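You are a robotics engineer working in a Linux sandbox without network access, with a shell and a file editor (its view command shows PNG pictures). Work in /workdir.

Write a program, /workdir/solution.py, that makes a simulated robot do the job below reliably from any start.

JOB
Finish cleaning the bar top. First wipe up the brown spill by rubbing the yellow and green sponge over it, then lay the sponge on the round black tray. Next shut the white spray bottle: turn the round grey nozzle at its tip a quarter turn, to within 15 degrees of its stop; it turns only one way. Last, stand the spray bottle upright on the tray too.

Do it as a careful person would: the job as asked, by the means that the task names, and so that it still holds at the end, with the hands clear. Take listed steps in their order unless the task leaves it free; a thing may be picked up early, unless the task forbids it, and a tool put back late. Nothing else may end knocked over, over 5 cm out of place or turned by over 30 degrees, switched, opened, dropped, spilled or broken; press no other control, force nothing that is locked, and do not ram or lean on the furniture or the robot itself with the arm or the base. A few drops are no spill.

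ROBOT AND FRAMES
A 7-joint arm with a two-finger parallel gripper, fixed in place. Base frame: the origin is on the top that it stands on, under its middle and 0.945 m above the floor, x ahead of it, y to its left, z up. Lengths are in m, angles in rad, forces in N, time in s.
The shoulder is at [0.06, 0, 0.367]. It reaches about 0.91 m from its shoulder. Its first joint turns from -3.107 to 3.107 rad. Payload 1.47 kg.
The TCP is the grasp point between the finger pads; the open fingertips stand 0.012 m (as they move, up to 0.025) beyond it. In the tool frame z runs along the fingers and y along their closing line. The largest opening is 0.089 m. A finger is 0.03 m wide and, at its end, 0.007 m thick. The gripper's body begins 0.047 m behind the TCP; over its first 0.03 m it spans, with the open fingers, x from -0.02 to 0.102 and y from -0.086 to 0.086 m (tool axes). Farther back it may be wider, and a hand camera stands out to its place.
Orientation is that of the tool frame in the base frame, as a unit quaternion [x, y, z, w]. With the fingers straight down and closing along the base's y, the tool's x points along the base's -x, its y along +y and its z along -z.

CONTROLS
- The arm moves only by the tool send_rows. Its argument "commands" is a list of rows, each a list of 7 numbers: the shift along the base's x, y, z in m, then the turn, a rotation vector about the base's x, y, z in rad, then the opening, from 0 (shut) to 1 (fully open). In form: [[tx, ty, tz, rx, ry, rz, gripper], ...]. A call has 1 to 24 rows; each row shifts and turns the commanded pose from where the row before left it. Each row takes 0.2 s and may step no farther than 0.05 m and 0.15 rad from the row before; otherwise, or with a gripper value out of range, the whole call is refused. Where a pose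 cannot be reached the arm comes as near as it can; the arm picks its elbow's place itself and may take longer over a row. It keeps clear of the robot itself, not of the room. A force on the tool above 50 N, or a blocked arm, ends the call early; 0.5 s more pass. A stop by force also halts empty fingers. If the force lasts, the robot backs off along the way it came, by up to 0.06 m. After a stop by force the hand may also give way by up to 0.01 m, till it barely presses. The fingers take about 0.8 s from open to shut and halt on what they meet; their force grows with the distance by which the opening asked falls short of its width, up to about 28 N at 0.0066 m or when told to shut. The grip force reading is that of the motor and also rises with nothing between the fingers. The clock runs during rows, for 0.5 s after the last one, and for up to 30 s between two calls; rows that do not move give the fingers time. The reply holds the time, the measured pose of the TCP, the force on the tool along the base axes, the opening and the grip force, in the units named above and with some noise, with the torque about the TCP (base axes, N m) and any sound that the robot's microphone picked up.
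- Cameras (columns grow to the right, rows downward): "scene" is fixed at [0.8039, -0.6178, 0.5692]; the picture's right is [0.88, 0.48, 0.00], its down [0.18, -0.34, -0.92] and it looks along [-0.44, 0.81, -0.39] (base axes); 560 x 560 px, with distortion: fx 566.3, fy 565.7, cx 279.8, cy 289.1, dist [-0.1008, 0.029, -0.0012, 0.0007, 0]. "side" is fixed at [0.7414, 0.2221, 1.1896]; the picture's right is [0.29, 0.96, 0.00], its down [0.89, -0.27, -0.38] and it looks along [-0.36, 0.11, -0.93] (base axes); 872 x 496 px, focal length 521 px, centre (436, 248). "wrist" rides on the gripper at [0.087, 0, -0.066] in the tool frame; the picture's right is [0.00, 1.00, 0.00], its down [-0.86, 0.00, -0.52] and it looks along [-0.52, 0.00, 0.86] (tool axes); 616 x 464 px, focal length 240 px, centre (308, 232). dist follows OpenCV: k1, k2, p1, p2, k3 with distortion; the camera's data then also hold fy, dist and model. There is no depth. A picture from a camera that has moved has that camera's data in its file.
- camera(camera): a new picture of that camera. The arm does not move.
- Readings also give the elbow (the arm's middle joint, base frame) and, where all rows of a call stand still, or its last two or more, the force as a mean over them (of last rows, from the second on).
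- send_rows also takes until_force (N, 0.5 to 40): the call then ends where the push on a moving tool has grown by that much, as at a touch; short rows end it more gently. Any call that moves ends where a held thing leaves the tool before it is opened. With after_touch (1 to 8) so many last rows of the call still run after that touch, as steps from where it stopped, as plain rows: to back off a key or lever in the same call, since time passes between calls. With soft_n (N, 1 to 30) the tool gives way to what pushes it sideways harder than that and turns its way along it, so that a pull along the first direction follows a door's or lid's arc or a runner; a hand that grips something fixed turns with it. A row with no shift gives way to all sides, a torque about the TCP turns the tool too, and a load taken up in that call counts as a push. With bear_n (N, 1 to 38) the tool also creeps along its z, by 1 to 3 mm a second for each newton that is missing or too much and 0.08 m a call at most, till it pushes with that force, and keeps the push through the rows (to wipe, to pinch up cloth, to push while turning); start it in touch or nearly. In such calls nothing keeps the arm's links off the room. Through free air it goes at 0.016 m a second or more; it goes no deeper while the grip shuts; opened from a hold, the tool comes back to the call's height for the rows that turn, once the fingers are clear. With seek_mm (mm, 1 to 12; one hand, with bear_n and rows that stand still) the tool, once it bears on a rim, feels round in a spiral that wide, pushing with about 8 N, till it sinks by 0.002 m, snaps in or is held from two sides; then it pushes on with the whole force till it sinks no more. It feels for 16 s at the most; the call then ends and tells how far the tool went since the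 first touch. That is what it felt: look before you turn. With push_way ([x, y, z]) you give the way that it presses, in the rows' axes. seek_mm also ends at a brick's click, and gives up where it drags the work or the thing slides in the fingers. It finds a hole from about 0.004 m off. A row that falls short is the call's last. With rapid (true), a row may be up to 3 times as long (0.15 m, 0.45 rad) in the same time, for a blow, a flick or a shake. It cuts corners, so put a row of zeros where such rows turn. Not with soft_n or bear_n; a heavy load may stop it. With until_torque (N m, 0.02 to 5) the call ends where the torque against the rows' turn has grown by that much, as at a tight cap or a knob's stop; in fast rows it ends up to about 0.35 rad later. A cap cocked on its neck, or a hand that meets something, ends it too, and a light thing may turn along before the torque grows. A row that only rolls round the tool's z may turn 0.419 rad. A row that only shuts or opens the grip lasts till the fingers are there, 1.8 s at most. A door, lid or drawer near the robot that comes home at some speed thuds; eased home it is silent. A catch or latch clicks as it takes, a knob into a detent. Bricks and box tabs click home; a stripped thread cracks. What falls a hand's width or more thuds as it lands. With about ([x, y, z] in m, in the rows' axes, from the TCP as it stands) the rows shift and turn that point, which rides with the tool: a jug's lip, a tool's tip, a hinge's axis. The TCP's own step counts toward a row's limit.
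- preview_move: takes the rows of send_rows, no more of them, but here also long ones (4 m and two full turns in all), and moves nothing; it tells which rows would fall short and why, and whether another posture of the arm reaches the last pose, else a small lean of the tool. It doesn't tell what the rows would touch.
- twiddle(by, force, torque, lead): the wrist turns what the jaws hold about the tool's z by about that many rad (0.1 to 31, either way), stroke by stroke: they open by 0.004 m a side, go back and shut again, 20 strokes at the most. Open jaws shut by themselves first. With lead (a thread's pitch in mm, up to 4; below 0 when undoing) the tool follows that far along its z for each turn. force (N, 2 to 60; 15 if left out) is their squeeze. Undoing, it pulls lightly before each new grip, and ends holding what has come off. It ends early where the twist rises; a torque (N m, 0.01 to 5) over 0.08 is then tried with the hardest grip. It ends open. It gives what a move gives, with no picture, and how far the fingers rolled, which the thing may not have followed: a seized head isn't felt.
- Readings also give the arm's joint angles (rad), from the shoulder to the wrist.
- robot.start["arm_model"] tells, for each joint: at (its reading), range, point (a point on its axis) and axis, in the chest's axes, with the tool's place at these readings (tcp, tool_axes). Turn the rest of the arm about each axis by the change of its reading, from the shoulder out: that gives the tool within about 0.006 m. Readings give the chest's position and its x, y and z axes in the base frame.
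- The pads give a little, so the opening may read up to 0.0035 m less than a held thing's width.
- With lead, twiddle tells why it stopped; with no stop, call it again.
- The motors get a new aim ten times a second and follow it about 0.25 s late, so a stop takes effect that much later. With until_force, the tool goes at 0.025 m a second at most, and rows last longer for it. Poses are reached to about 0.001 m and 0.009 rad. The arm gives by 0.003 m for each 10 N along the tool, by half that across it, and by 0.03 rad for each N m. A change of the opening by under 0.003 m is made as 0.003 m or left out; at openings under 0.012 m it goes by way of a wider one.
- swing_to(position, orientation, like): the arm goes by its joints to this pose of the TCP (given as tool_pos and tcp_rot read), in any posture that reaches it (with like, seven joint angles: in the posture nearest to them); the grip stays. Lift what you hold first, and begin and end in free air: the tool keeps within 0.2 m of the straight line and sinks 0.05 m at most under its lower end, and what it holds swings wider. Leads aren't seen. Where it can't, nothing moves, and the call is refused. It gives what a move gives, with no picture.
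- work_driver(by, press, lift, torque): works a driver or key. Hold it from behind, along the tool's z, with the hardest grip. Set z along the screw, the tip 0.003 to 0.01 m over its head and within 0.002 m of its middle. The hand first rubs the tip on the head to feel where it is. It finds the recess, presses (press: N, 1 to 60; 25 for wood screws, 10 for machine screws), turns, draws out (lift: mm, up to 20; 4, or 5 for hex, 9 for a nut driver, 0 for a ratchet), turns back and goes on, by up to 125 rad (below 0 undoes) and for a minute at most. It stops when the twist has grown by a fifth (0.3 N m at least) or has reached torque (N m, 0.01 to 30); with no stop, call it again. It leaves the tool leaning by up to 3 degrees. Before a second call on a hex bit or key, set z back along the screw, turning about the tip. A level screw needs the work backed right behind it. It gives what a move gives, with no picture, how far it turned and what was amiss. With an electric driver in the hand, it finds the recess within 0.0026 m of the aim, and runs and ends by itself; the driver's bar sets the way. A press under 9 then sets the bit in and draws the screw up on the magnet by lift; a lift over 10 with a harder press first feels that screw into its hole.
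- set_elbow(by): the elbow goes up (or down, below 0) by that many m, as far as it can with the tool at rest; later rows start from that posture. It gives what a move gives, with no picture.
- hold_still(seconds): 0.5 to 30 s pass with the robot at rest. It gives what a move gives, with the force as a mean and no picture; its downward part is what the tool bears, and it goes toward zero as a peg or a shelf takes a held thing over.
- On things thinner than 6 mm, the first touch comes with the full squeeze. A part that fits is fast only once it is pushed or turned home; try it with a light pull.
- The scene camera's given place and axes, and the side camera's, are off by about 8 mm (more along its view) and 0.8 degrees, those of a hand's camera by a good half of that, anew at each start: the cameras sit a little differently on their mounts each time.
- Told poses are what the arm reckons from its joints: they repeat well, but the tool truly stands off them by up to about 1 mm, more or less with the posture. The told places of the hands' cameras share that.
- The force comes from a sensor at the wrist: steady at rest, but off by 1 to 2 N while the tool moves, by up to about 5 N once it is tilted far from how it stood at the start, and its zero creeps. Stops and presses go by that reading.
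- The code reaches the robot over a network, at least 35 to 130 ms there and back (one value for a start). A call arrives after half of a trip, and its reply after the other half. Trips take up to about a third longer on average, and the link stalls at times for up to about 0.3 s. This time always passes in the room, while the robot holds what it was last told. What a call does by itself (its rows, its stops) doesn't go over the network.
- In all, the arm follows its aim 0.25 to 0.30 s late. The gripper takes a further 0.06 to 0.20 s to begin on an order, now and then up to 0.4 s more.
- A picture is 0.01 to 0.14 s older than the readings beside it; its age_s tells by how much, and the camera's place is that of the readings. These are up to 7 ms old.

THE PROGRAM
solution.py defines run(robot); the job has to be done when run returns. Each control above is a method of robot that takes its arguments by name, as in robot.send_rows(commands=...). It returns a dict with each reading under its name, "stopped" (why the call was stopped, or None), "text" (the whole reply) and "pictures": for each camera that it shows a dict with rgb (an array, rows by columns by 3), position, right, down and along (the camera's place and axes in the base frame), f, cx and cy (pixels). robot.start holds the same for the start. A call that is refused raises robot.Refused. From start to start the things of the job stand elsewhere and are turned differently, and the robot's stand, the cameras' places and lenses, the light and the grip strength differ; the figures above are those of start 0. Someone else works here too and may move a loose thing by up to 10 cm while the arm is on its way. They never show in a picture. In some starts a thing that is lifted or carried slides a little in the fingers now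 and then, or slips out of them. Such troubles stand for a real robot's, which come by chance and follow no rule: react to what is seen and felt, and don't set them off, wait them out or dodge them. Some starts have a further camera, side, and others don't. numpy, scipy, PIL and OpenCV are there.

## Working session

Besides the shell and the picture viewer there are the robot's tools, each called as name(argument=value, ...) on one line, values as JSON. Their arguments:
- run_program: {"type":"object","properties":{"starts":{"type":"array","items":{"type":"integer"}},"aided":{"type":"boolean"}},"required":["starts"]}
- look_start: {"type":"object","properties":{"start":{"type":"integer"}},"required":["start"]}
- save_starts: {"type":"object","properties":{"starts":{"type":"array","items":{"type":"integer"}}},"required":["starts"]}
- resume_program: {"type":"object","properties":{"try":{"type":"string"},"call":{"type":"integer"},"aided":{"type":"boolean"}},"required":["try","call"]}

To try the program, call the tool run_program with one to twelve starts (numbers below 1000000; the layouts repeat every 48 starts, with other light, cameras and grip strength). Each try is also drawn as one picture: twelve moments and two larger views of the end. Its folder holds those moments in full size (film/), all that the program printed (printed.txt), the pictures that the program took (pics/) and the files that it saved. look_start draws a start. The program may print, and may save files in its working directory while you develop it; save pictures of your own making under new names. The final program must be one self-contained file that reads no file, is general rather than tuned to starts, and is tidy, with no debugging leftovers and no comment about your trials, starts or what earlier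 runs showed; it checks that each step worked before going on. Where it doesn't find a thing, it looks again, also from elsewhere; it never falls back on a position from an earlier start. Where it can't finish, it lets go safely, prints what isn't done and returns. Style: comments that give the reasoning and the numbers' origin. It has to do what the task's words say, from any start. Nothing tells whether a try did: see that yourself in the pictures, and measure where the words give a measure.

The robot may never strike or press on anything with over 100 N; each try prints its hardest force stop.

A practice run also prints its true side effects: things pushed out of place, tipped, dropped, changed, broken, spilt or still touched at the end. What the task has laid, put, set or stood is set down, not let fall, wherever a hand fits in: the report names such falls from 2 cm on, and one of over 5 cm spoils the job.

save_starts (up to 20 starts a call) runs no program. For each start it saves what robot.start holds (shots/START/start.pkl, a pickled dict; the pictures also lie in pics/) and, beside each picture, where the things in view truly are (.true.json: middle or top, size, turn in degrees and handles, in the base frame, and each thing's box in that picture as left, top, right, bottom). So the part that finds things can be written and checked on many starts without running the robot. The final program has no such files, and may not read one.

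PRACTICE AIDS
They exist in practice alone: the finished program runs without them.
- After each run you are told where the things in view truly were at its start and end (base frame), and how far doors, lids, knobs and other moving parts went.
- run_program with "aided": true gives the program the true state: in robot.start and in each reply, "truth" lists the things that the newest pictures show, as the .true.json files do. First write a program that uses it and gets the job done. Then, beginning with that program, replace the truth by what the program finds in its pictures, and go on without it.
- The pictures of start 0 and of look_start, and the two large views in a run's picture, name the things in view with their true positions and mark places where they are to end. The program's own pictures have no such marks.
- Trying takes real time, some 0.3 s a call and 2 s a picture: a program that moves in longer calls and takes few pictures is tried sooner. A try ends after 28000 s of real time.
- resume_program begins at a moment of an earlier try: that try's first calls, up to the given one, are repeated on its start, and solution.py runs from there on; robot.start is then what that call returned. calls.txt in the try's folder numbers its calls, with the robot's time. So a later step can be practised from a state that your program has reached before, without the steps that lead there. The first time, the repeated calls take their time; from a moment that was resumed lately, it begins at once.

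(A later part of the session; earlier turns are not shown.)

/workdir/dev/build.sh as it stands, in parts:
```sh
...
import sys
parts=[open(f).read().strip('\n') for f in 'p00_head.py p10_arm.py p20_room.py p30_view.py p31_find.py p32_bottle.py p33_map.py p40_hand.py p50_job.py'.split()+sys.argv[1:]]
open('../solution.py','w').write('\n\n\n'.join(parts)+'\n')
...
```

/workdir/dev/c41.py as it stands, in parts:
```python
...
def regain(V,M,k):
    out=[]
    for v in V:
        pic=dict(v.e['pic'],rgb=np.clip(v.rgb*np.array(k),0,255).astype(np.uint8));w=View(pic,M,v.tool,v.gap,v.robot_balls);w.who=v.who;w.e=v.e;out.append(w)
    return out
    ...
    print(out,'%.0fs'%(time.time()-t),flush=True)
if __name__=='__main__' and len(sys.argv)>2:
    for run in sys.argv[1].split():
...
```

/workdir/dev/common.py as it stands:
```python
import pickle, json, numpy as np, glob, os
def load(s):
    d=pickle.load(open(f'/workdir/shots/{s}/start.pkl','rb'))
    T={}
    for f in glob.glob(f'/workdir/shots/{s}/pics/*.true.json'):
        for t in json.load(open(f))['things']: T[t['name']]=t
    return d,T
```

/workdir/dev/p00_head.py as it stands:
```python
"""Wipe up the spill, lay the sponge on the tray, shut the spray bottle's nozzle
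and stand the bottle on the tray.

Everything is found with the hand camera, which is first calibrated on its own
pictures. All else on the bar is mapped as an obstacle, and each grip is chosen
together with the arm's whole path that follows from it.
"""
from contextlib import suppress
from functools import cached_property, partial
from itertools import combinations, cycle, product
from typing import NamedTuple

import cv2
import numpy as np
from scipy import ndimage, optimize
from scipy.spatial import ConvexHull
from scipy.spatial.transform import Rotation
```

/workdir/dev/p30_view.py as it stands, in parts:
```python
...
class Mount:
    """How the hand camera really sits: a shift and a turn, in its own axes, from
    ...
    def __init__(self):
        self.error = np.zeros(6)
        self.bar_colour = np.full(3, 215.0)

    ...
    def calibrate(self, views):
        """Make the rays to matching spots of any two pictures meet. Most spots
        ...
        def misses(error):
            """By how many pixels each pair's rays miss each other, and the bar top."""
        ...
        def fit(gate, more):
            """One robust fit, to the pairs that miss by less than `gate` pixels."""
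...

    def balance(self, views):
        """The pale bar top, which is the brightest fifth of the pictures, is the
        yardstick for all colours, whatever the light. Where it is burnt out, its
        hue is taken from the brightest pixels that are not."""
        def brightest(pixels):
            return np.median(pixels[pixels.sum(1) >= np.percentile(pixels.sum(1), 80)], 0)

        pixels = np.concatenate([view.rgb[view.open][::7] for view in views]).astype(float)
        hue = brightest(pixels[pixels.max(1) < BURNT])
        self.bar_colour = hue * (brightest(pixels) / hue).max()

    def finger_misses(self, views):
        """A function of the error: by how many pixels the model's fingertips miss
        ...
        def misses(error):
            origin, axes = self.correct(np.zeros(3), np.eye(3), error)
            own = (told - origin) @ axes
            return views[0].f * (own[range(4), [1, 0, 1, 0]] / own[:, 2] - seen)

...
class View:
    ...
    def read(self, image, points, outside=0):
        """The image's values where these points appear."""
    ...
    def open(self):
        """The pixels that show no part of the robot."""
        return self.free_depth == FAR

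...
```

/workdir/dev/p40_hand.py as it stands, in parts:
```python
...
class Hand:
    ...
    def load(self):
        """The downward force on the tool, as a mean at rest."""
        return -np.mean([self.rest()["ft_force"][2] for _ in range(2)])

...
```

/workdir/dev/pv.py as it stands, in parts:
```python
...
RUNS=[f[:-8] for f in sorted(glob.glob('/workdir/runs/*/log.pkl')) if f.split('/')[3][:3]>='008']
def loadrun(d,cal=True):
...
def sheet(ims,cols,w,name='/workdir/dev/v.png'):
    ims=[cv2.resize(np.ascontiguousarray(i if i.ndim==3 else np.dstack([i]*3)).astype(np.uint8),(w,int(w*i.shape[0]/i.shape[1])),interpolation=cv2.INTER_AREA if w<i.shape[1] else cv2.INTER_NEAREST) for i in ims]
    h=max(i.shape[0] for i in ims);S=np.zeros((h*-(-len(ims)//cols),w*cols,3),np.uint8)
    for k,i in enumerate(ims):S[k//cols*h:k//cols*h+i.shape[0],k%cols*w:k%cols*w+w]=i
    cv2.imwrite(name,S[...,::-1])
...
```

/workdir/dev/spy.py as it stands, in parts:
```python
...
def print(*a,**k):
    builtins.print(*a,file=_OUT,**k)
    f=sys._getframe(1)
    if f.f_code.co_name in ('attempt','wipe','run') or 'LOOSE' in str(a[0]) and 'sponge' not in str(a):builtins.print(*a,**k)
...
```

run_program(starts=[216,1010,25,225,226,227])

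```text
start 216: the program ran to its end; ended at 323 s after 203 calls; force stops 0; side effects: none; picture: runs/019_start216/film.png
truly, at the start (base frame, m): sponge middle [0.62, 0.603, 0.016]; round tray middle [0.636, 0.212, 0.012], turned -135.0 degrees; spray bottle nozzle middle [0.188, 0.318, 0.259], turned to 90.0 degrees (shut 0.0, open 90.0); spray bottle middle [0.213, 0.276, 0.135], turned -59.0 degrees; spray bottle trigger middle [0.194, 0.307, 0.225], turned to -0.0 degrees (shut 0.0, open 20.0); plain tall glass middle [0.484, -0.039, 0.113], turned -135.0 degrees
truly, at the end (base frame, m): sponge middle [0.708, 0.192, 0.02]; round tray middle [0.636, 0.212, 0.012], turned -135.0 degrees; spray bottle nozzle middle [0.519, 0.223, 0.263], turned to 1.0 degrees (shut 0.0, open 90.0); spray bottle middle [0.563, 0.244, 0.139], turned 25.0 degrees; spray bottle trigger middle [0.53, 0.228, 0.229], turned to -0.0 degrees (shut 0.0, open 20.0); scored flap middle [0.786, 0.363, 0.095], turned to 0.0 degrees (shut 0.0, open 80.0); ring pull middle [0.795, 0.383, 0.097], turned to -0.0 degrees (shut 0.0, open 85.0); twist-off cap middle [0.912, 0.368, 0.226], turned -105.0 degrees; lemon-lime soda can middle [0.792, 0.375, 0.05], turned -115.0 degrees
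truly, parts that move: spray bottle nozzle turns from 0 (shut) to 90 (open) degrees: 90 at the start, 1 to 90 on the way, 1 at the end; spray bottle trigger turns from 0 (shut) to 20 (open) degrees: -0 at the start, -0 to -0 on the way, -0 at the end; ring pull turns from 0 (shut) to 85 (open) degrees: -0 at the start, -0 to -0 on the way, -0 at the end; scored flap turns from 0 (shut) to 80 (open) degrees: 0 at the start, 0 to 0 on the way, 0 at the end; top bar drawer unit drawer slides from 0 (shut) to 475 (open) mm: 0 at the start, 0 to 0 on the way, 0 at the end; second bar drawer unit drawer slides from 0 (shut) to 475 (open) mm: 0 at the start, 0 to 0 on the way, 0 at the end
The spill is wiped up, the nozzle is shut, and sponge and bottle are on the tray.
END rss 456 peak 485

start 1010: the program ran to its end; ended at 297 s after 188 calls; force stops 0; side effects: none; picture: runs/019_start1010/film.png
truly, at the start (base frame, m): sponge middle [0.587, 0.629, 0.016]; round tray middle [0.636, 0.212, 0.012], turned -135.0 degrees; spray bottle nozzle middle [0.155, 0.185, 0.259], turned to 90.0 degrees (shut 0.0, open 90.0); spray bottle middle [0.204, 0.181, 0.135], turned -4.0 degrees; spray bottle trigger middle [0.167, 0.184, 0.225], turned to -0.0 degrees (shut 0.0, open 20.0); plain tall glass middle [0.484, -0.039, 0.113], turned -135.0 degrees
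truly, at the end (base frame, m): sponge middle [0.708, 0.211, 0.02]; round tray middle [0.636, 0.212, 0.012], turned -135.0 degrees; spray bottle nozzle middle [0.531, 0.188, 0.263], turned to 0.0 degrees (shut 0.0, open 90.0); spray bottle middle [0.573, 0.214, 0.139], turned 32.0 degrees; spray bottle trigger middle [0.542, 0.195, 0.229], turned to -0.0 degrees (shut 0.0, open 20.0); ice cube middle [0.786, -0.01, 0.221], turned -128.0 degrees; ice cube middle [0.773, 0.001, 0.194], turned -141.0 degrees; ice cube middle [0.796, 0.02, 0.194], turned -137.0 degrees; twist-off cap middle [0.912, 0.368, 0.226], turned -105.0 degrees; plain tall glass middle [0.484, -0.039, 0.113], turned -135.0 degrees; scored flap middle [0.786, 0.363, 0.095], turned to 0.0 degrees (shut 0.0, open 80.0); sugar-rimmed glass middle [0.79, 0.004, 0.113], turned -135.0 degrees; ring pull middle [0.795, 0.383, 0.097], turned to -0.0 degrees (shut 0.0, open 85.0)
truly, parts that move: spray bottle nozzle turns from 0 (shut) to 90 (open) degrees: 90 at the start, -0 to 90 on the way, 0 at the end; spray bottle trigger turns from 0 (shut) to 20 (open) degrees: -0 at the start, -0 to -0 on the way, -0 at the end; ring pull turns from 0 (shut) to 85 (open) degrees: -0 at the start, -0 to -0 on the way, -0 at the end; scored flap turns from 0 (shut) to 80 (open) degrees: 0 at the start, 0 to 0 on the way, 0 at the end; top bar drawer unit drawer slides from 0 (shut) to 475 (open) mm: 0 at the start, 0 to 0 on the way, 0 at the end
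The spill is wiped up, the nozzle is shut, and sponge and bottle are on the tray.
END rss 450 peak 479

start 25: the program ran to its end; ended at 298 s after 184 calls; force stops 0; side effects: none; picture: runs/019_start25/film.png
truly, at the start (base frame, m): sponge middle [0.652, 0.461, 0.016]; round tray middle [0.601, 0.177, 0.012], turned -135.0 degrees; spray bottle nozzle middle [0.197, 0.334, 0.259], turned to 90.0 degrees (shut 0.0, open 90.0); spray bottle middle [0.211, 0.287, 0.135], turned -73.0 degrees; spray bottle trigger middle [0.201, 0.322, 0.225], turned to -0.0 degrees (shut 0.0, open 20.0); plain tall glass middle [0.449, -0.074, 0.113], turned -135.0 degrees
truly, at the end (base frame, m): sponge middle [0.674, 0.155, 0.02]; round tray middle [0.601, 0.177, 0.012], turned -135.0 degrees; spray bottle nozzle middle [0.49, 0.191, 0.263], turned to 0.0 degrees (shut 0.0, open 90.0); spray bottle middle [0.536, 0.206, 0.139], turned 18.0 degrees; spray bottle trigger middle [0.502, 0.195, 0.229], turned to -0.0 degrees (shut 0.0, open 20.0); ice cube middle [0.751, -0.045, 0.221], turned -128.0 degrees; ice cube middle [0.737, -0.035, 0.194], turned -141.0 degrees; ice cube middle [0.76, -0.016, 0.194], turned -137.0 degrees; ice cube middle [0.766, -0.049, 0.195], turned -141.0 degrees
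truly, parts that move: spray bottle nozzle turns from 0 (shut) to 90 (open) degrees: 90 at the start, -0 to 90 on the way, 0 at the end; spray bottle trigger turns from 0 (shut) to 20 (open) degrees: -0 at the start, -0 to -0 on the way, -0 at the end; scored flap turns from 0 (shut) to 80 (open) degrees: 0 at the start, 0 to 0 on the way, 0 at the end; ring pull turns from 0 (shut) to 85 (open) degrees: -0 at the start, -0 to -0 on the way, -0 at the end
The spill is wiped up, the nozzle is shut, and sponge and bottle are on the tray.
END rss 455 peak 485

start 225: the program ran to its end; ended at 296 s after 183 calls; force stops 0; side effects: none; picture: runs/019_start225/film.png
truly, at the start (base frame, m): sponge middle [0.5, 0.523, 0.016]; round tray middle [0.601, 0.177, 0.012], turned -135.0 degrees; spray bottle nozzle middle [0.187, 0.161, 0.259], turned to 90.0 degrees (shut 0.0, open 90.0); spray bottle middle [0.235, 0.15, 0.135], turned -12.0 degrees; spray bottle trigger middle [0.199, 0.158, 0.225], turned to -0.0 degrees (shut 0.0, open 20.0); plain tall glass middle [0.449, -0.074, 0.113], turned -135.0 degrees; ice cube middle [0.363, -0.208, 0.07], turned -127.0 degrees; ice cube middle [0.404, -0.201, 0.07], turned -102.0 degrees; ice cube middle [0.347, -0.239, 0.073], turned -136.0 degrees; ice cube middle [0.327, -0.261, 0.069], turned -98.0 degrees; ice cube middle [0.428, -0.23, 0.067], turned -141.0 degrees; sugar dish middle [0.258, -0.046, 0.014], turned -135.0 degrees
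truly, at the end (base frame, m): sponge middle [0.671, 0.175, 0.02]; round tray middle [0.601, 0.177, 0.012], turned -135.0 degrees; spray bottle nozzle middle [0.491, 0.154, 0.263], turned to 0.6 degrees (shut 0.0, open 90.0); spray bottle middle [0.535, 0.175, 0.139], turned 26.0 degrees; spray bottle trigger middle [0.502, 0.159, 0.229], turned to -0.0 degrees (shut 0.0, open 20.0); ice cube middle [0.751, -0.045, 0.221], turned -128.0 degrees; ice cube middle [0.737, -0.035, 0.194], turned -141.0 degrees; ice cube middle [0.76, -0.016, 0.194], turned -137.0 degrees; ice cube middle [0.766, -0.049, 0.195], turned -141.0 degrees
truly, parts that move: spray bottle nozzle turns from 0 (shut) to 90 (open) degrees: 90 at the start, 0.5 to 90 on the way, 0.6 at the end; spray bottle trigger turns from 0 (shut) to 20 (open) degrees: -0 at the start, -0 to -0 on the way, -0 at the end; top bar drawer unit drawer slides from 0 (shut) to 475 (open) mm: 0 at the start, 0 to 0 on the way, 0 at the end; scored flap turns from 0 (shut) to 80 (open) degrees: 0 at the start, 0 to 0 on the way, 0 at the end; ring pull turns from 0 (shut) to 85 (open) degrees: -0 at the start, -0 to -0 on the way, -0 at the end
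The spill is wiped up, the nozzle is shut, and sponge and bottle are on the tray.
END rss 440 peak 480

start 226: the program ran to its end; ended at 294 s after 178 calls; force stops 0; side effects: none; picture: runs/019_start226/film.png
truly, at the start (base frame, m): sponge middle [0.557, 0.472, 0.016]; round tray middle [0.601, 0.177, 0.012], turned -135.0 degrees; spray bottle nozzle middle [0.192, 0.254, 0.259], turned to 90.0 degrees (shut 0.0, open 90.0); spray bottle middle [0.239, 0.268, 0.135], turned 17.0 degrees; spray bottle trigger middle [0.204, 0.257, 0.225], turned to -0.0 degrees (shut 0.0, open 20.0); plain tall glass middle [0.449, -0.074, 0.113], turned -135.0 degrees; coaster middle [0.368, 0.078, 0.003], turned -127.0 degrees; ice cube middle [0.737, -0.035, 0.194], turned -141.0 degrees; ice cube middle [0.751, -0.045, 0.221], turned -128.0 degrees
truly, at the end (base frame, m): sponge middle [0.622, 0.242, 0.02]; round tray middle [0.601, 0.177, 0.012], turned -135.0 degrees; spray bottle nozzle middle [0.481, 0.124, 0.263], turned to 0.0 degrees (shut 0.0, open 90.0); spray bottle middle [0.528, 0.137, 0.139], turned 16.0 degrees; spray bottle trigger middle [0.493, 0.127, 0.229], turned to -0.0 degrees (shut 0.0, open 20.0); ice cube middle [0.751, -0.045, 0.221], turned -128.0 degrees; ice cube middle [0.737, -0.035, 0.194], turned -141.0 degrees; ice cube middle [0.76, -0.016, 0.194], turned -137.0 degrees; ice cube middle [0.766, -0.049, 0.195], turned -141.0 degrees
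truly, parts that move: spray bottle nozzle turns from 0 (shut) to 90 (open) degrees: 90 at the start, -0 to 90 on the way, 0 at the end; spray bottle trigger turns from 0 (shut) to 20 (open) degrees: -0 at the start, -0 to -0 on the way, -0 at the end; ring pull turns from 0 (shut) to 85 (open) degrees: -0 at the start, -0 to -0 on the way, -0 at the end; scored flap turns from 0 (shut) to 80 (open) degrees: 0 at the start, 0 to 0 on the way, 0 at the end; top bar drawer unit drawer slides from 0 (shut) to 475 (open) mm: 0 at the start, 0 to 0 on the way, 0 at the end
The spill is wiped up, the nozzle is shut, and sponge and bottle are on the tray.
END rss 441 peak 482

start 227: the program ran to its end; ended at 323 s after 201 calls; force stops 0; side effects: none; picture: runs/019_start227/film.png
truly, at the start (base frame, m): sponge middle [0.895, -0.023, 0.016]; round tray middle [0.6, -0.3, 0.012], turned 180.0 degrees; spray bottle nozzle middle [0.433, 0.036, 0.259], turned to 90.0 degrees (shut 0.0, open 90.0); spray bottle middle [0.43, -0.013, 0.135], turned -93.0 degrees; spray bottle trigger middle [0.432, 0.024, 0.225], turned to -0.0 degrees (shut 0.0, open 20.0)
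truly, at the end (base frame, m): sponge middle [0.538, -0.338, 0.02]; round tray middle [0.6, -0.3, 0.012], turned 180.0 degrees; spray bottle nozzle middle [0.666, -0.193, 0.263], turned to 0.0 degrees (shut 0.0, open 90.0); spray bottle middle [0.632, -0.228, 0.139], turned -134.0 degrees; spray bottle trigger middle [0.658, -0.202, 0.229], turned to -0.0 degrees (shut 0.0, open 20.0); ice cube middle [0.548, -0.563, 0.221], turned -173.0 degrees; ice cube middle [0.547, -0.546, 0.194], turned 174.0 degrees; ice cube middle [0.576, -0.549, 0.194], turned 178.0 degrees; plain tall glass middle [0.315, -0.37, 0.113], turned 180.0 degrees; scored flap middle [0.812, -0.3, 0.095], turned to 0.0 degrees (shut 0.0, open 80.0); ring pull middle [0.833, -0.292, 0.097], turned to -0.0 degrees (shut 0.0, open 85.0); twist-off cap middle [0.905, -0.385, 0.226], turned -150.0 degrees
truly, parts that move: spray bottle nozzle turns from 0 (shut) to 90 (open) degrees: 90 at the start, -0 to 90 on the way, 0 at the end; spray bottle trigger turns from 0 (shut) to 20 (open) degrees: -0 at the start, -0 to -0 on the way, -0 at the end; ring pull turns from 0 (shut) to 85 (open) degrees: -0 at the start, -0 to -0 on the way, -0 at the end; scored flap turns from 0 (shut) to 80 (open) degrees: 0 at the start, 0 to 0 on the way, 0 at the end; top bar drawer unit drawer slides from 0 (shut) to 475 (open) mm: 0 at the start, 0 to 0 on the way, 0 at the end; second bar drawer unit drawer slides from 0 (shut) to 475 (open) mm: 0 at the start, 0 to 0 on the way, 0 at the end
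The spill is wiped up, the nozzle is shut, and sponge and bottle are on the tray.
END rss 456 peak 485
```

```bash
cd /workdir; python dev/brief.py $(ls runs | grep ^019)
```

```text
== 019_start1010 plan_p:None plan_p:None plan_p:None plan_p:0.055 press_:0.045 plan_p:0.055 carry_:0.055 left0, seen1.00 carry_:0.036 turn_n:0.055 m0.78 m0.82 [114 turn_ dF [0.8, 1.8, 1.1] g0.0234] [115 turn_ dF [0.8, 1.8, 5.1] g0.0234] [116 turn_ dF [1.5, 2.2, 1.5] g0.0416] [117 turn_ dF [1.6, 2.2, 1.2] g0.0416] noz1,2.13 stand_:0.054 [148 swing dq 0.029] m0.70 [159 stand dF [1.5, -0.3, -0.1] g0.0347] peak479
== 019_start216 plan_p:None plan_p:None plan_p:None plan_p:None plan_p:0.05 press_:0.055 plan_p:0.055 carry_:0.055 left0, seen1.00 carry_:0.036 turn_n:0.055 m0.56 m0.62 [118 turn_ dF [0.5, 0.7, 1.7] g0.0236] [119 turn_ dF [-0.1, 1.2, 1.3] g0.0236] [120 turn_ dF [-0.6, 0.3, -1.7] g0.0414] [121 turn_ dF [-0.5, 0.3, -1.6] g0.0414] bottle:NONE@128 noz0,0.99 bottle:NONE@148 stand_:0.052 m0.60 [165 stand dF [1.9, -2.3, 2.5] g0.0464] [166 stand dF [0.6, -1.4, -0.4] g0.046] [167 stand dF [1.6, -2.0, 2.8] g0.0395] [168 stand dF [2.0, -1.9, 4.6] g0.0338] [173 stand dF [0.7, -0.8, -7.5] g0.0308] [181 leave dF [0.5, -1.1, 0.2] g0.0391] [182 leave dF [0.4, -1.3, 0.4] g0.0391] [183 leave dF [0.8, -1.1, 0.3] g0.046] [184 leave dF [0.4, -1.4, 0.2] g0.0464] [185 leave dF [0.3, -1.3, 0.3] g0.0585] [186 leave dF [0.3, -1.5, 0.7] g0.0585] [187 leave dF [0.5, -1.7, 0.2] g0.0585] [190 leave dF [0.1, -1.4, 0.3] g0.0585] bottle:NONE@197 peak485
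== 019_start225 plan_p:0.055 carry_:0.055 left0, seen0.98 carry_:0.036 turn_n:0.055 m0.79 m0.75 [108 turn_ dF [-1.1, -1.2, 3.1] g0.0235] [109 turn_ dF [-2.1, -1.2, 4.2] g0.0235] [110 turn_ dF [0.6, -1.1, 0.3] g0.0415] [111 turn_ dF [0.4, -1.4, 0.0] g0.0415] noz2,1.99 stand_:0.054 m0.66 [155 stand dF [1.5, -0.5, 0.5] g0.034] [177 leave dF [0.0, -1.3, 0.2] g0.0585] peak480
== 019_start226 plan_p:0.055 carry_:0.055 left0, seen1.00 carry_:0.036 turn_n:0.055 m0.72 m0.76 [103 turn_ dF [-0.9, -0.2, 2.9] g0.0235] [104 turn_ dF [-1.9, 0.5, 3.0] g0.0235] [106 turn_ dF [-1.0, -0.2, -0.3] g0.042] noz0,2.25 stand_:0.05 m0.64 [149 stand dF [1.6, 0.6, 0.3] g0.0331] peak482
== 019_start227 plan_p:None plan_p:None plan_p:None plan_p:0.055 press_:0.022 plan_p:0.055 carry_:0.055 left0, seen1.00 carry_:0.036 turn_n:0.055 m0.72 m0.73 [123 turn_ dF [-0.9, 1.0, 0.0] g0.024] [135 swing dq 0.027] noz4,1.78 [138 swing dq 0.024] stand_:0.03 [156 swing dq 0.028] [158 swing dq 0.026] m0.68 [171 stand dF [0.1, -1.3, -0.4] g0.0332] [176 stand dF [-0.3, 1.0, -8.6] g0.0325] [185 leave dF [0.3, -0.9, 1.7] g0.0393] [196 swing dq 0.028] peak485
== 019_start25 plan_p:None plan_p:None plan_p:0.055 press_:0.055 plan_p:0.055 carry_:0.055 left0, seen1.00 carry_:0.036 turn_n:0.055 m0.70 m0.72 [112 turn_ dF [0.0, -1.7, 0.3] g0.0237] [113 turn_ dF [0.3, -2.6, 1.5] g0.0237] [114 turn_ dF [1.0, -1.7, -1.9] g0.0416] [115 turn_ dF [0.6, -1.8, -2.0] g0.0416] noz3,1.75 [133 swing dq 0.024] [134 swing dq 0.026] stand_:0.041 m0.65 [155 stand dF [1.1, -1.5, 1.3] g0.0361] [159 stand dF [-1.9, 0.8, -8.0] g0.0308] [160 stand dF [-1.8, 0.9, -7.2] g0.0308] [168 leave dF [-1.5, 0.9, 0.6] g0.0391] [169 leave dF [-1.4, 0.5, 0.4] g0.0391] [170 leave dF [-1.6, 0.8, 0.8] g0.0465] [171 leave dF [-1.8, 0.5, 0.8] g0.0465] [172 leave dF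 [-1.8, 0.7, 0.8] g0.0584] [173 leave dF [-1.6, 1.0, 0.9] g0.0584] [174 leave dF [-1.5, 0.7, 0.5] g0.0584] [177 leave dF [-1.5, 0.6, 0.4] g0.0584] peak485
```

View /workdir/runs/019_start216/film.png

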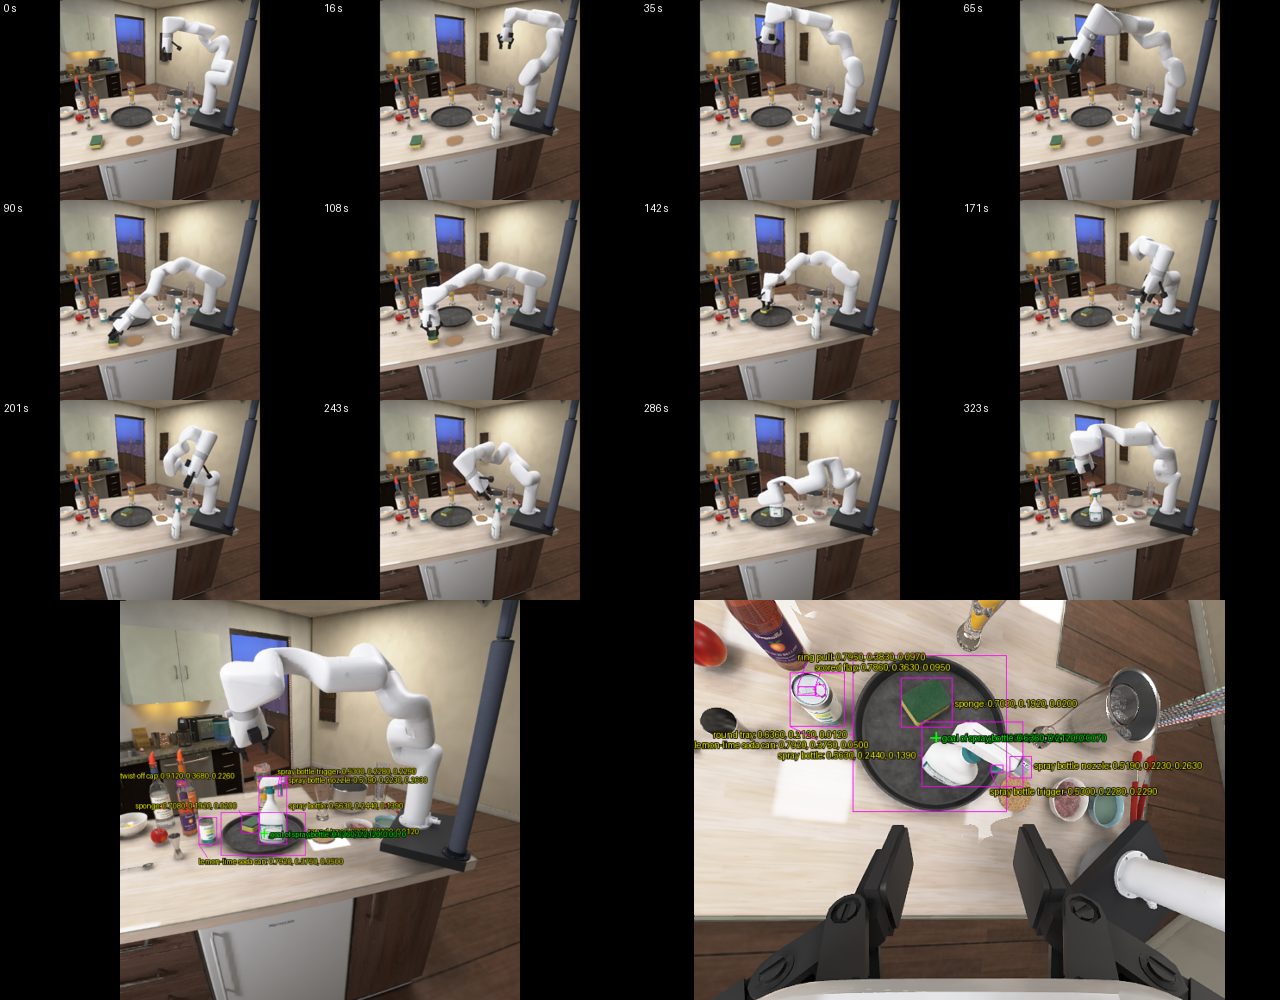

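```bash
cd /workdir; cat > dev/c47.py <<'E'
import re,glob,sys,numpy as np
sys.path.insert(0,'/workdir/dev');import common
for f in sorted(glob.glob('/workdir/runs/*/spy.txt')):
    if f.split('/')[3][:3]<sys.argv[1]:continue
    n=int(f.split('start')[1].split('/')[0]);S,T=common.load(n%48)
    out=[];touched=dict(sponge=False,bottle=False,tray=False)
    ref=dict(sponge=T['sponge']['centre'],bottle=T['spray bottle']['centre'],tray=T['round tray']['centre'])
    mx=dict(sponge=0,bottle=0,tray=0);gaps=[];sg=[]
    for l in open(f):
        w=l.split()
        if not w:continue
        if w[0].isdigit() and len(w)>2 and w[2]=='send_rows':
            who=w[1].split('<')[0]
            if who in('press_and_draw','pick_up') and float(re.search(r't \S+ \[(.*?)\]',l)[1].split(',')[2])<.06:touched['sponge']=True
            g=float(re.search(r'gap (\S+)',l)[1])
            if who=='stand_bottle' and g<.035:touched['bottle']=True;gaps.append(g)
        m=re.match(r'\s+find_(\w+) \(array\(\[(.*?)\]',l)
        if m and m[1] in ref and not touched[m[1]]:
            p=np.array([float(x) for x in m[2].split(',')]);mx[m[1]]=max(mx[m[1]],np.linalg.norm((p-ref[m[1]])[:2]))
    print(f.split('/')[3],{k:round(1000*v) for k,v in mx.items()},gaps[-2:])
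E
python dev/c47.py 014 | sed -e "s/np.float64//g" | cut -c1-110
```

```text
014_start110 {'sponge': 1, 'bottle': 3, 'tray': 4} [0.0312, 0.0312]
014_start113 {'sponge': 1, 'bottle': 2, 'tray': 3} [0.032, 0.032]
014_start148 {'sponge': 2, 'bottle': 2, 'tray': 2} [0.0308, 0.0308]
015_start200 {'sponge': 2, 'bottle': 4, 'tray': 4} [0.0313, 0.0313]
015_start201 {'sponge': 1, 'bottle': 2, 'tray': 3} [0.0308, 0.0308]
015_start202 {'sponge': 3, 'bottle': 4, 'tray': 4} [0.0304, 0.0304]
015_start203 {'sponge': 2, 'bottle': 2, 'tray': 3} [0.0307, 0.0307]
015_start205 {'sponge': 2, 'bottle': 4, 'tray': 4} [0.032, 0.032]
015_start208 {'sponge': 1, 'bottle': 2, 'tray': 2} [0.0319, 0.0319]
015_start212 {'sponge': 1, 'bottle': 4, 'tray': 4} [0.0312, 0.0312]
016_start211 {'sponge': 2, 'bottle': 3, 'tray': 4} [0.0328, 0.0328]
017_start213 {'sponge': 3, 'bottle': 3, 'tray': 3} [0.032, 0.032]
017_start214 {'sponge': 2, 'bottle': 2, 'tray': 4} [0.0312, 0.0312]
017_start215 {'sponge': 1, 'bottle': 4, 'tray': 4} [0.0308, 0.0308]
017_start216 {'sponge': 1, 'bottle': 2, 'tray': 0} []
017_start217 {'sponge': 3, 'bottle': 3, 'tray': 3} [0.0313, 0.0313]
017_start218 {'sponge': 1, 'bottle': 3, 'tray': 4} []
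017_start219 {'sponge': 1, 'bottle': 1, 'tray': 2} [0.0308, 0.0308]
017_start220 {'sponge': 1, 'bottle': 4, 'tray': 4} [0.0313, 0.0313]
017_start221 {'sponge': 2, 'bottle': 2, 'tray': 1} [0.0311, 0.0307]
017_start222 {'sponge': 2, 'bottle': 2, 'tray': 4} [0.0314, 0.0314]
017_start223 {'sponge': 3, 'bottle': 3, 'tray': 4} [0.0315, 0.0315]
017_start224 {'sponge': 3, 'bottle': 4, 'tray': 4} []
019_start1010 {'sponge': 3, 'bottle': 4, 'tray': 4} [0.0308, 0.0308]
019_start216 {'sponge': 6, 'bottle': 6, 'tray': 8} [0.0308, 0.0308]
019_start225 {'sponge': 2, 'bottle': 4, 'tray': 6} [0.0309, 0.0309]
019_start226 {'sponge': 4, 'bottle': 4, 'tray': 5} [0.0312, 0.0312]
019_start227 {'sponge': 4, 'bottle': 2, 'tray': 4} [0.0325, 0.0325]
019_start25 {'sponge': 3, 'bottle': 4, 'tray': 1} [0.0308, 0.0308]
```

```bash
cd /workdir; for r in 019_start216 019_start225 019_start226; do grep "find_" runs/$r/spy.txt | tr -s ' ' | sed -e 's/array//;s/, .flat.//' | tr '\n' ';' | cut -c1-1500; echo; done; cd dev; cat > c48.py <<'E'
exec(open('pv.py').read())
for r in ('017_start216','019_start216','019_start225','019_start226'):
    A,M,V=loadrun(r,False);ok=M.calibrate(V[:10]);print(r,ok,M.error,M.finger_misses(V[:10])(M.error),M.finger_misses(V[:10])(np.zeros(6)))
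E
OMP_NUM_THREADS=1 python c48.py
```

```text
 find_tray (([0.634, 0.208, 0. ]), 0.0); find_bottle (([0.217, 0.276, 0. ]), 300.9); find_sponge (([0.62 , 0.604, 0. ]), 129.9); find_spill (843, ([0.432, 0.455, 0. ])); find_bottle (([0.218, 0.275, 0. ]), 300.7); find_sponge (([0.621, 0.605, 0. ]), 130.2); find_sponge (([0.622, 0.609, 0. ]), 127.0); find_sponge (([0.538, 0.539, 0. ]), 124.7); find_sponge (([0.532, 0.541, 0. ]), 130.0); find_tray (([0.634, 0.22 , 0. ]), 0.0); find_sponge (([0.709, 0.199, 0.004]), 90.8); find_bottle (([0.209, 0.277, 0. ]), 301.8); find_bottle (([0.209, 0.277, 0. ]), 301.1); find_bottle (([0.215, 0.282, 0. ]), 299.5); find_bottle None; find_bottle (([0.208, 0.274, 0. ]), 303.1); find_bottle (([0.208, 0.274, 0. ]), 301.8); find_tray (([0.63 , 0.212, 0. ]), 0.0); find_sponge (([0.705, 0.194, 0.004]), 90.1); find_bottle (([0.209, 0.277, 0. ]), 303.1); find_bottle (([0.208, 0.277, 0. ]), 302.2); find_bottle (([0.211, 0.27 , 0. ]), 302.3); find_bottle None; find_bottle (([0.209, 0.275, 0. ]), 303.2); find_bottle (([0.208, 0.276, 0. ]), 302.2); find_tray (([0.634, 0.212, 0. ]), 0.0); find_sponge (([0.708, 0.19 , 0.004]), 90.3); find_bottle None; find_bottle (([0.569, 0.242, 0.004]), 24.0);

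 find_tray (([0.598, 0.172, 0. ]), 0.0); find_bottle (([0.238, 0.149, 0. ]), -12.7); find_sponge (([0.501, 0.521, 0. ]), 60.2); find_spill (1004, ([0.398, 0.42 , 0. ])); find_bottle (([0.239, 0.15 , 0. ]), -12.7); find_sponge (([0.501, 0.521, 0. ]), 59.9); find_sponge (([0.502, 0.523, 0. ]), 59.7); find_tray (([0.602, 0.176, 0. ]), 0.0); find_sponge (([0.672, 0.176, 0.004]), 59.9); find_bottle (([0.238, 0.15 , 0. ]), 349.6); find_bottle (([0.237, 0.15 , 0. ]), 348.2); find_bottle (([0.237, 0.151, 0. ]), 348.4); find_bottle (([0.236, 0.15 , 0. ]), -13.2); find_tray (([0.598, 0.176, 0. ]), 0.0); find_sponge (([0.669, 0.175, 0.004]), 60.1); find_bottle (([0.237, 0.151, 0. ]), -12.0); find_bottle (([0.236, 0.151, 0. ]), -12.9); find_tray (([0.598, 0.176, 0. ]), 0.0); find_sponge (([0.669, 0.174, 0.004]), 59.9); find_bottle (([0.537, 0.175, 0.004]), 24.7);

 find_tray (([0.602, 0.172, 0. ]), 0.0); find_bottle (([0.243, 0.267, 0. ]), 15.5); find_sponge (([0.559, 0.468, 0. ]), 43.4); find_spill (905, ([0.398, 0.417, 0. ])); find_bottle (([0.243, 0.267, 0. ]), 18.0); find_sponge (([0.558, 0.471, 0. ]), 43.2); find_sponge (([0.559, 0.473, 0. ]), 42.9); find_tray (([0.602, 0.176, 0. ]), 0.0); find_sponge (([0.621, 0.244, 0.004]), 87.0); find_bottle (([0.242, 0.269, 0. ]), 17.1); find_bottle (([0.242, 0.268, 0. ]), 16.6); find_bottle (([0.243, 0.27 , 0. ]), 19.4); find_bottle (([0.242, 0.268, 0. ]), 15.3); find_tray (([0.598, 0.176, 0. ]), 0.0); find_sponge (([0.621, 0.242, 0.004]), 87.6); find_bottle (([0.243, 0.269, 0. ]), 17.6); find_bottle (([0.242, 0.268, 0. ]), 16.2); find_tray (([0.598, 0.176, 0. ]), 0.0); find_sponge (([0.621, 0.241, 0.004]), 88.3); find_bottle (([0.531, 0.137, 0.004]), 15.3);

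017_start216 True [-0.0013  0.004   0.0043  0.0074 -0.0049  0.0065] [ 0.0112 -0.1943  0.0854  0.2788] [ 4.9286 -1.1418  6.2948 -8.0954]
019_start216 True [ 0.     -0.0033  0.0055 -0.0011 -0.0069  0.0058] [15.6962 -3.2144 16.0305 -1.146 ] [ 4.8412 -1.2499  6.12   -8.1012]
019_start225 True [ 0.0003 -0.0028 -0.0032  0.0064 -0.0003  0.0053] [ 0.0817 -0.0617 -0.0805  0.0276] [-6.8912 -2.3168 -5.9246  2.1733]
019_start226 True [-0.     -0.0013 -0.0111  0.0029  0.0011 -0.0005] [ 0.3984 -0.269  -0.2881  0.6226] [ 1.7566 -7.8518  1.0118  8.7049]
```

```bash
cd /workdir/dev; cat > c49.py <<'E'
exec(open('c41.py').read().split("if __name__")[0])
src=open('p30_view.py').read()
old=src[src.index("        self.error = np.zeros(6)\n        for gate in (8, 3, 1.2):"):src.index("    def balance")]
new='''        fingers = self.finger_misses(views);out=[]
        for w in (5,0):
            self.error = np.zeros(6)
            for gate in (8, 3, 1.2):
                agreeing = fit(gate, lambda e: w*fingers(e))
            m=abs(misses(self.error))<1.2
            out.append((self.error,agreeing,(m[0]&m[1]).sum(),fingers(self.error)))
        return out,fingers(np.zeros(6))

'''
exec(src.replace(old,new))
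for run in RUNS[int(sys.argv[1])::2]:
    run=run.split('/')[-1]
    if run[:3]<'014':continue
    A,M0,V0=loadrun(run,False);M0.balance(V0[:10])
    for target in (None,320)[:1+(run[:3]=='017')]:
        k=1 if target is None else target/M0.bar_colour[1]
        M=Mount();views=regain(V0[:10],M,k)
        (a,b),z=M.calibrate(views)
        print(run[-8:],target,'raw',z.round(0),'with',a[1],a[2],'%.1f'%abs(a[3]).max(),'without',b[1],b[2],'%.1f'%abs(b[3]).max(),(1000*a[0]).round(1),flush=True)
E
OMP_NUM_THREADS=1 python c49.py 0 > o0.txt 2>&1 & OMP_NUM_THREADS=1 python c49.py 1 > o1.txt 2>&1; wait; cat o0.txt o1.txt | tr -s ' '
```

```text
start110 None raw [ -6. -15. -4. -3.] with 1027 849 0.1 without 1035 815 4.6 [-4.1 -4.3 -7.8 -3.4 -2.9 9.3]
start148 None raw [ 19. -35. -11. -3.] with 436 218 0.1 without 2225 1481 45.8 [ -22.9 1.2 -22.2 4.3 25.8 -171.5]
start201 None raw [-1. 1. -1. 7.] with 1504 1186 0.2 without 1520 1130 6.8 [ 1.4 -0.7 -4.1 4.1 3.6 0.3]
start203 None raw [-4. -1. -4. 5.] with 1846 1453 0.2 without 1852 1443 3.1 [ 0.2 -1.8 -3.4 5.8 5.7 -0.5]
start208 None raw [ -6. -34. -8. 4.] with 648 196 0.1 without 1330 976 47.4 [-11.4 -10.7 -30.7 -3.4 7.3 -13.3]
start211 None raw [-3. -4. -4. 7.] with 1073 573 0.4 without 1132 809 8.6 [-0.3 -3.1 -7. 0.7 7. -3.8]
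start214 None raw [ 2. -5. 4. 2.] with 586 444 0.1 without 629 355 7.0 [-2.5 0.2 -4.6 -2.7 12.5 5.9]
start214 320 raw [ 2. -5. 4. 1.] with 679 508 0.1 without 719 432 6.7 [-2.4 0.2 -4.1 -2.5 12.1 5.7]
start216 None raw [ 5. -1. 7. -8.] with 1432 1120 0.2 without 1425 1098 8.4 [-1.2 4. 4.1 7.4 -4.9 6.7]
start216 320 raw [ 5. -1. 6. -8.] with 1438 1092 0.2 without 1458 1043 12.4 [-1.3 4. 4.2 7.4 -4.9 6.5]
start219 None raw [ 5. 9. 5. 15.] with 1154 937 0.3 without 1162 762 10.0 [ 5.1 1.1 -3.4 -3.3 7.7 -1.4]
start219 320 raw [ 5. 10. 4. 15.] with 1276 1012 0.5 without 1265 1007 5.3 [ 5.1 1.1 -3. -3.1 7.5 -2. ]
start221 None raw [-5. -7. -4. -5.] with 3028 2559 0.7 without 3072 2374 8.7 [-2.3 -1.6 -0.7 3.1 -4.8 -0.9]
start221 320 raw [-5. -7. -4. -5.] with 4263 3270 0.8 without 4308 3093 8.8 [-2.5 -1.6 -0.4 3.5 -3.8 -0.3]
start223 None raw [-4. -5. 20. 36.] with 509 224 0.1 without 2280 1548 44.8 [ 21.6 0.5 -31.5 1. -32.6 144.6]
start223 320 raw [-4. -5. -2. -6.] with 3416 2160 1.3 without 3447 2020 8.4 [ -1. -0.9 1.2 2. -11.5 3.1]
start216 None raw [ 5. -1. 6. -8.] with 1470 1126 0.2 without 1468 1042 16.0 [-1.3 3.8 4.2 6.8 -5.2 6. ]
start226 None raw [ 2. -8. 1. 9.] with 2726 2085 0.5 without 2715 2040 3.6 [ -0. -1.3 -11.2 2.8 1.1 -0.5]
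_start25 None raw [-6. -6. -8. -2.] with 2708 1219 0.5 without 2829 2229 16.3 [-2.6 -3.6 -2.2 -1.2 4.2 -4.1]
start113 None raw [ 1. -6. 2. -7.] with 1039 849 0.1 without 1033 829 6.6 [-3.3 0.8 0.7 0. -0.1 0.3]
start200 None raw [ 2. -13. 3. 2.] with 887 727 0.2 without 928 702 5.9 [ -3. -0.5 -10.6 5. 1.1 6.5]
start202 None raw [-2. -9. -2. -0.] with 2517 2067 0.3 without 2501 2022 7.1 [-1.8 -1.7 -5.1 1.3 -3.6 -0.5]
start205 None raw [ 20. -34. 2. 7.] with 633 192 0.1 without 2373 1765 45.4 [ -17.5 0.6 -33. -3.2 24.2 -113.7]
start212 None raw [-2. 5. -2. 1.] with 499 317 0.1 without 501 317 3.1 [ 1.1 -0.9 2.4 -3.4 1.4 -2.1]
start213 None raw [ 8. 1. 6. -4.] with 2298 1926 0.3 without 2328 1713 14.6 [ 1.1 3.5 3.7 -1.9 -14.6 -7.3]
start213 320 raw [ 8. 2. 6. -4.] with 2704 2136 0.4 without 2737 1972 14.3 [ 1. 3.5 4.1 -1.6 -14.5 -7.3]
start215 None raw [12. 3. 14. 26.] with 1756 332 0.3 without 2444 1803 41.3 [ 11.3 1.2 -15.6 -13.8 -16.8 9.8]
start215 320 raw [ 12. 3. 17. -10.] with 3524 1865 2.1 without 3497 2189 19.8 [-0.7 7.2 8.3 -2.7 -4.3 5.9]
start217 None raw [4. 2. 5. 7.] with 2529 2005 0.4 without 2546 1906 6.6 [ 0.7 1.1 -3. -3.2 11.6 2.7]
start217 320 raw [4. 2. 5. 7.] with 3177 2177 0.5 without 3193 2120 6.4 [ 0.7 1. -2.8 -3. 11.5 2.7]
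start220 None raw [ 3. -11. 3. 1.] with 1358 1059 0.3 without 1408 958 4.5 [-1.4 -0.1 -7.5 0.6 -8. 0.4]
start220 320 raw [ 3. -10. 3. 0.] with 1698 1285 0.3 without 1715 1308 6.5 [-1.5 -0.1 -7.1 0.7 -7. 0.7]
start222 None raw [-15. -3. -4. 36.] with 770 182 0.5 without 2417 1766 41.4 [ 15.3 -11.4 -31.7 -2.6 -10.3 59.8]
start222 320 raw [-15. -3. -11. -3.] with 3410 2330 0.9 without 3393 2182 7.0 [-1. -6.2 0.9 -6.2 -1.9 7.1]
tart1010 None raw [ -8. 5. -10. 4.] with 356 251 0.2 without 387 253 10.4 [ 1.8 -3.2 0.9 4.3 -1.2 -9.8]
start225 None raw [-7. -2. -6. 2.] with 502 356 0.1 without 513 354 5.5 [ 0.2 -2.9 -3.2 6. -0.2 5.2]
start227 None raw [ 5. -2. 5. 10.] with 1173 883 0.3 without 1174 875 4.8 [ 2.2 0.5 -7.7 -2.9 -1. -0.2]
```

```bash
cd /workdir/dev; cat > c50.py <<'E'
exec(open('pv.py').read())
ims=[]
for r in ('014_start148','015_start208','017_start223','015_start205','017_start215','017_start222','019_start25','016_start211'):
    A,M,V=loadrun(r,False);V=V[:10]
    bright=np.max([v.rgb for v in V],0)
    ims.append(np.clip(bright[170:330,130:490]*1.0,0,255))
    ims.append(np.clip(np.max([v.rgb[...,0].astype(int)-v.rgb[...,2] for v in V],0)[170:330,130:490]*4,0,255))
sheet(ims,4,450)
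E
OMP_NUM_THREADS=1 python c50.py
```

```text
(no output)
```

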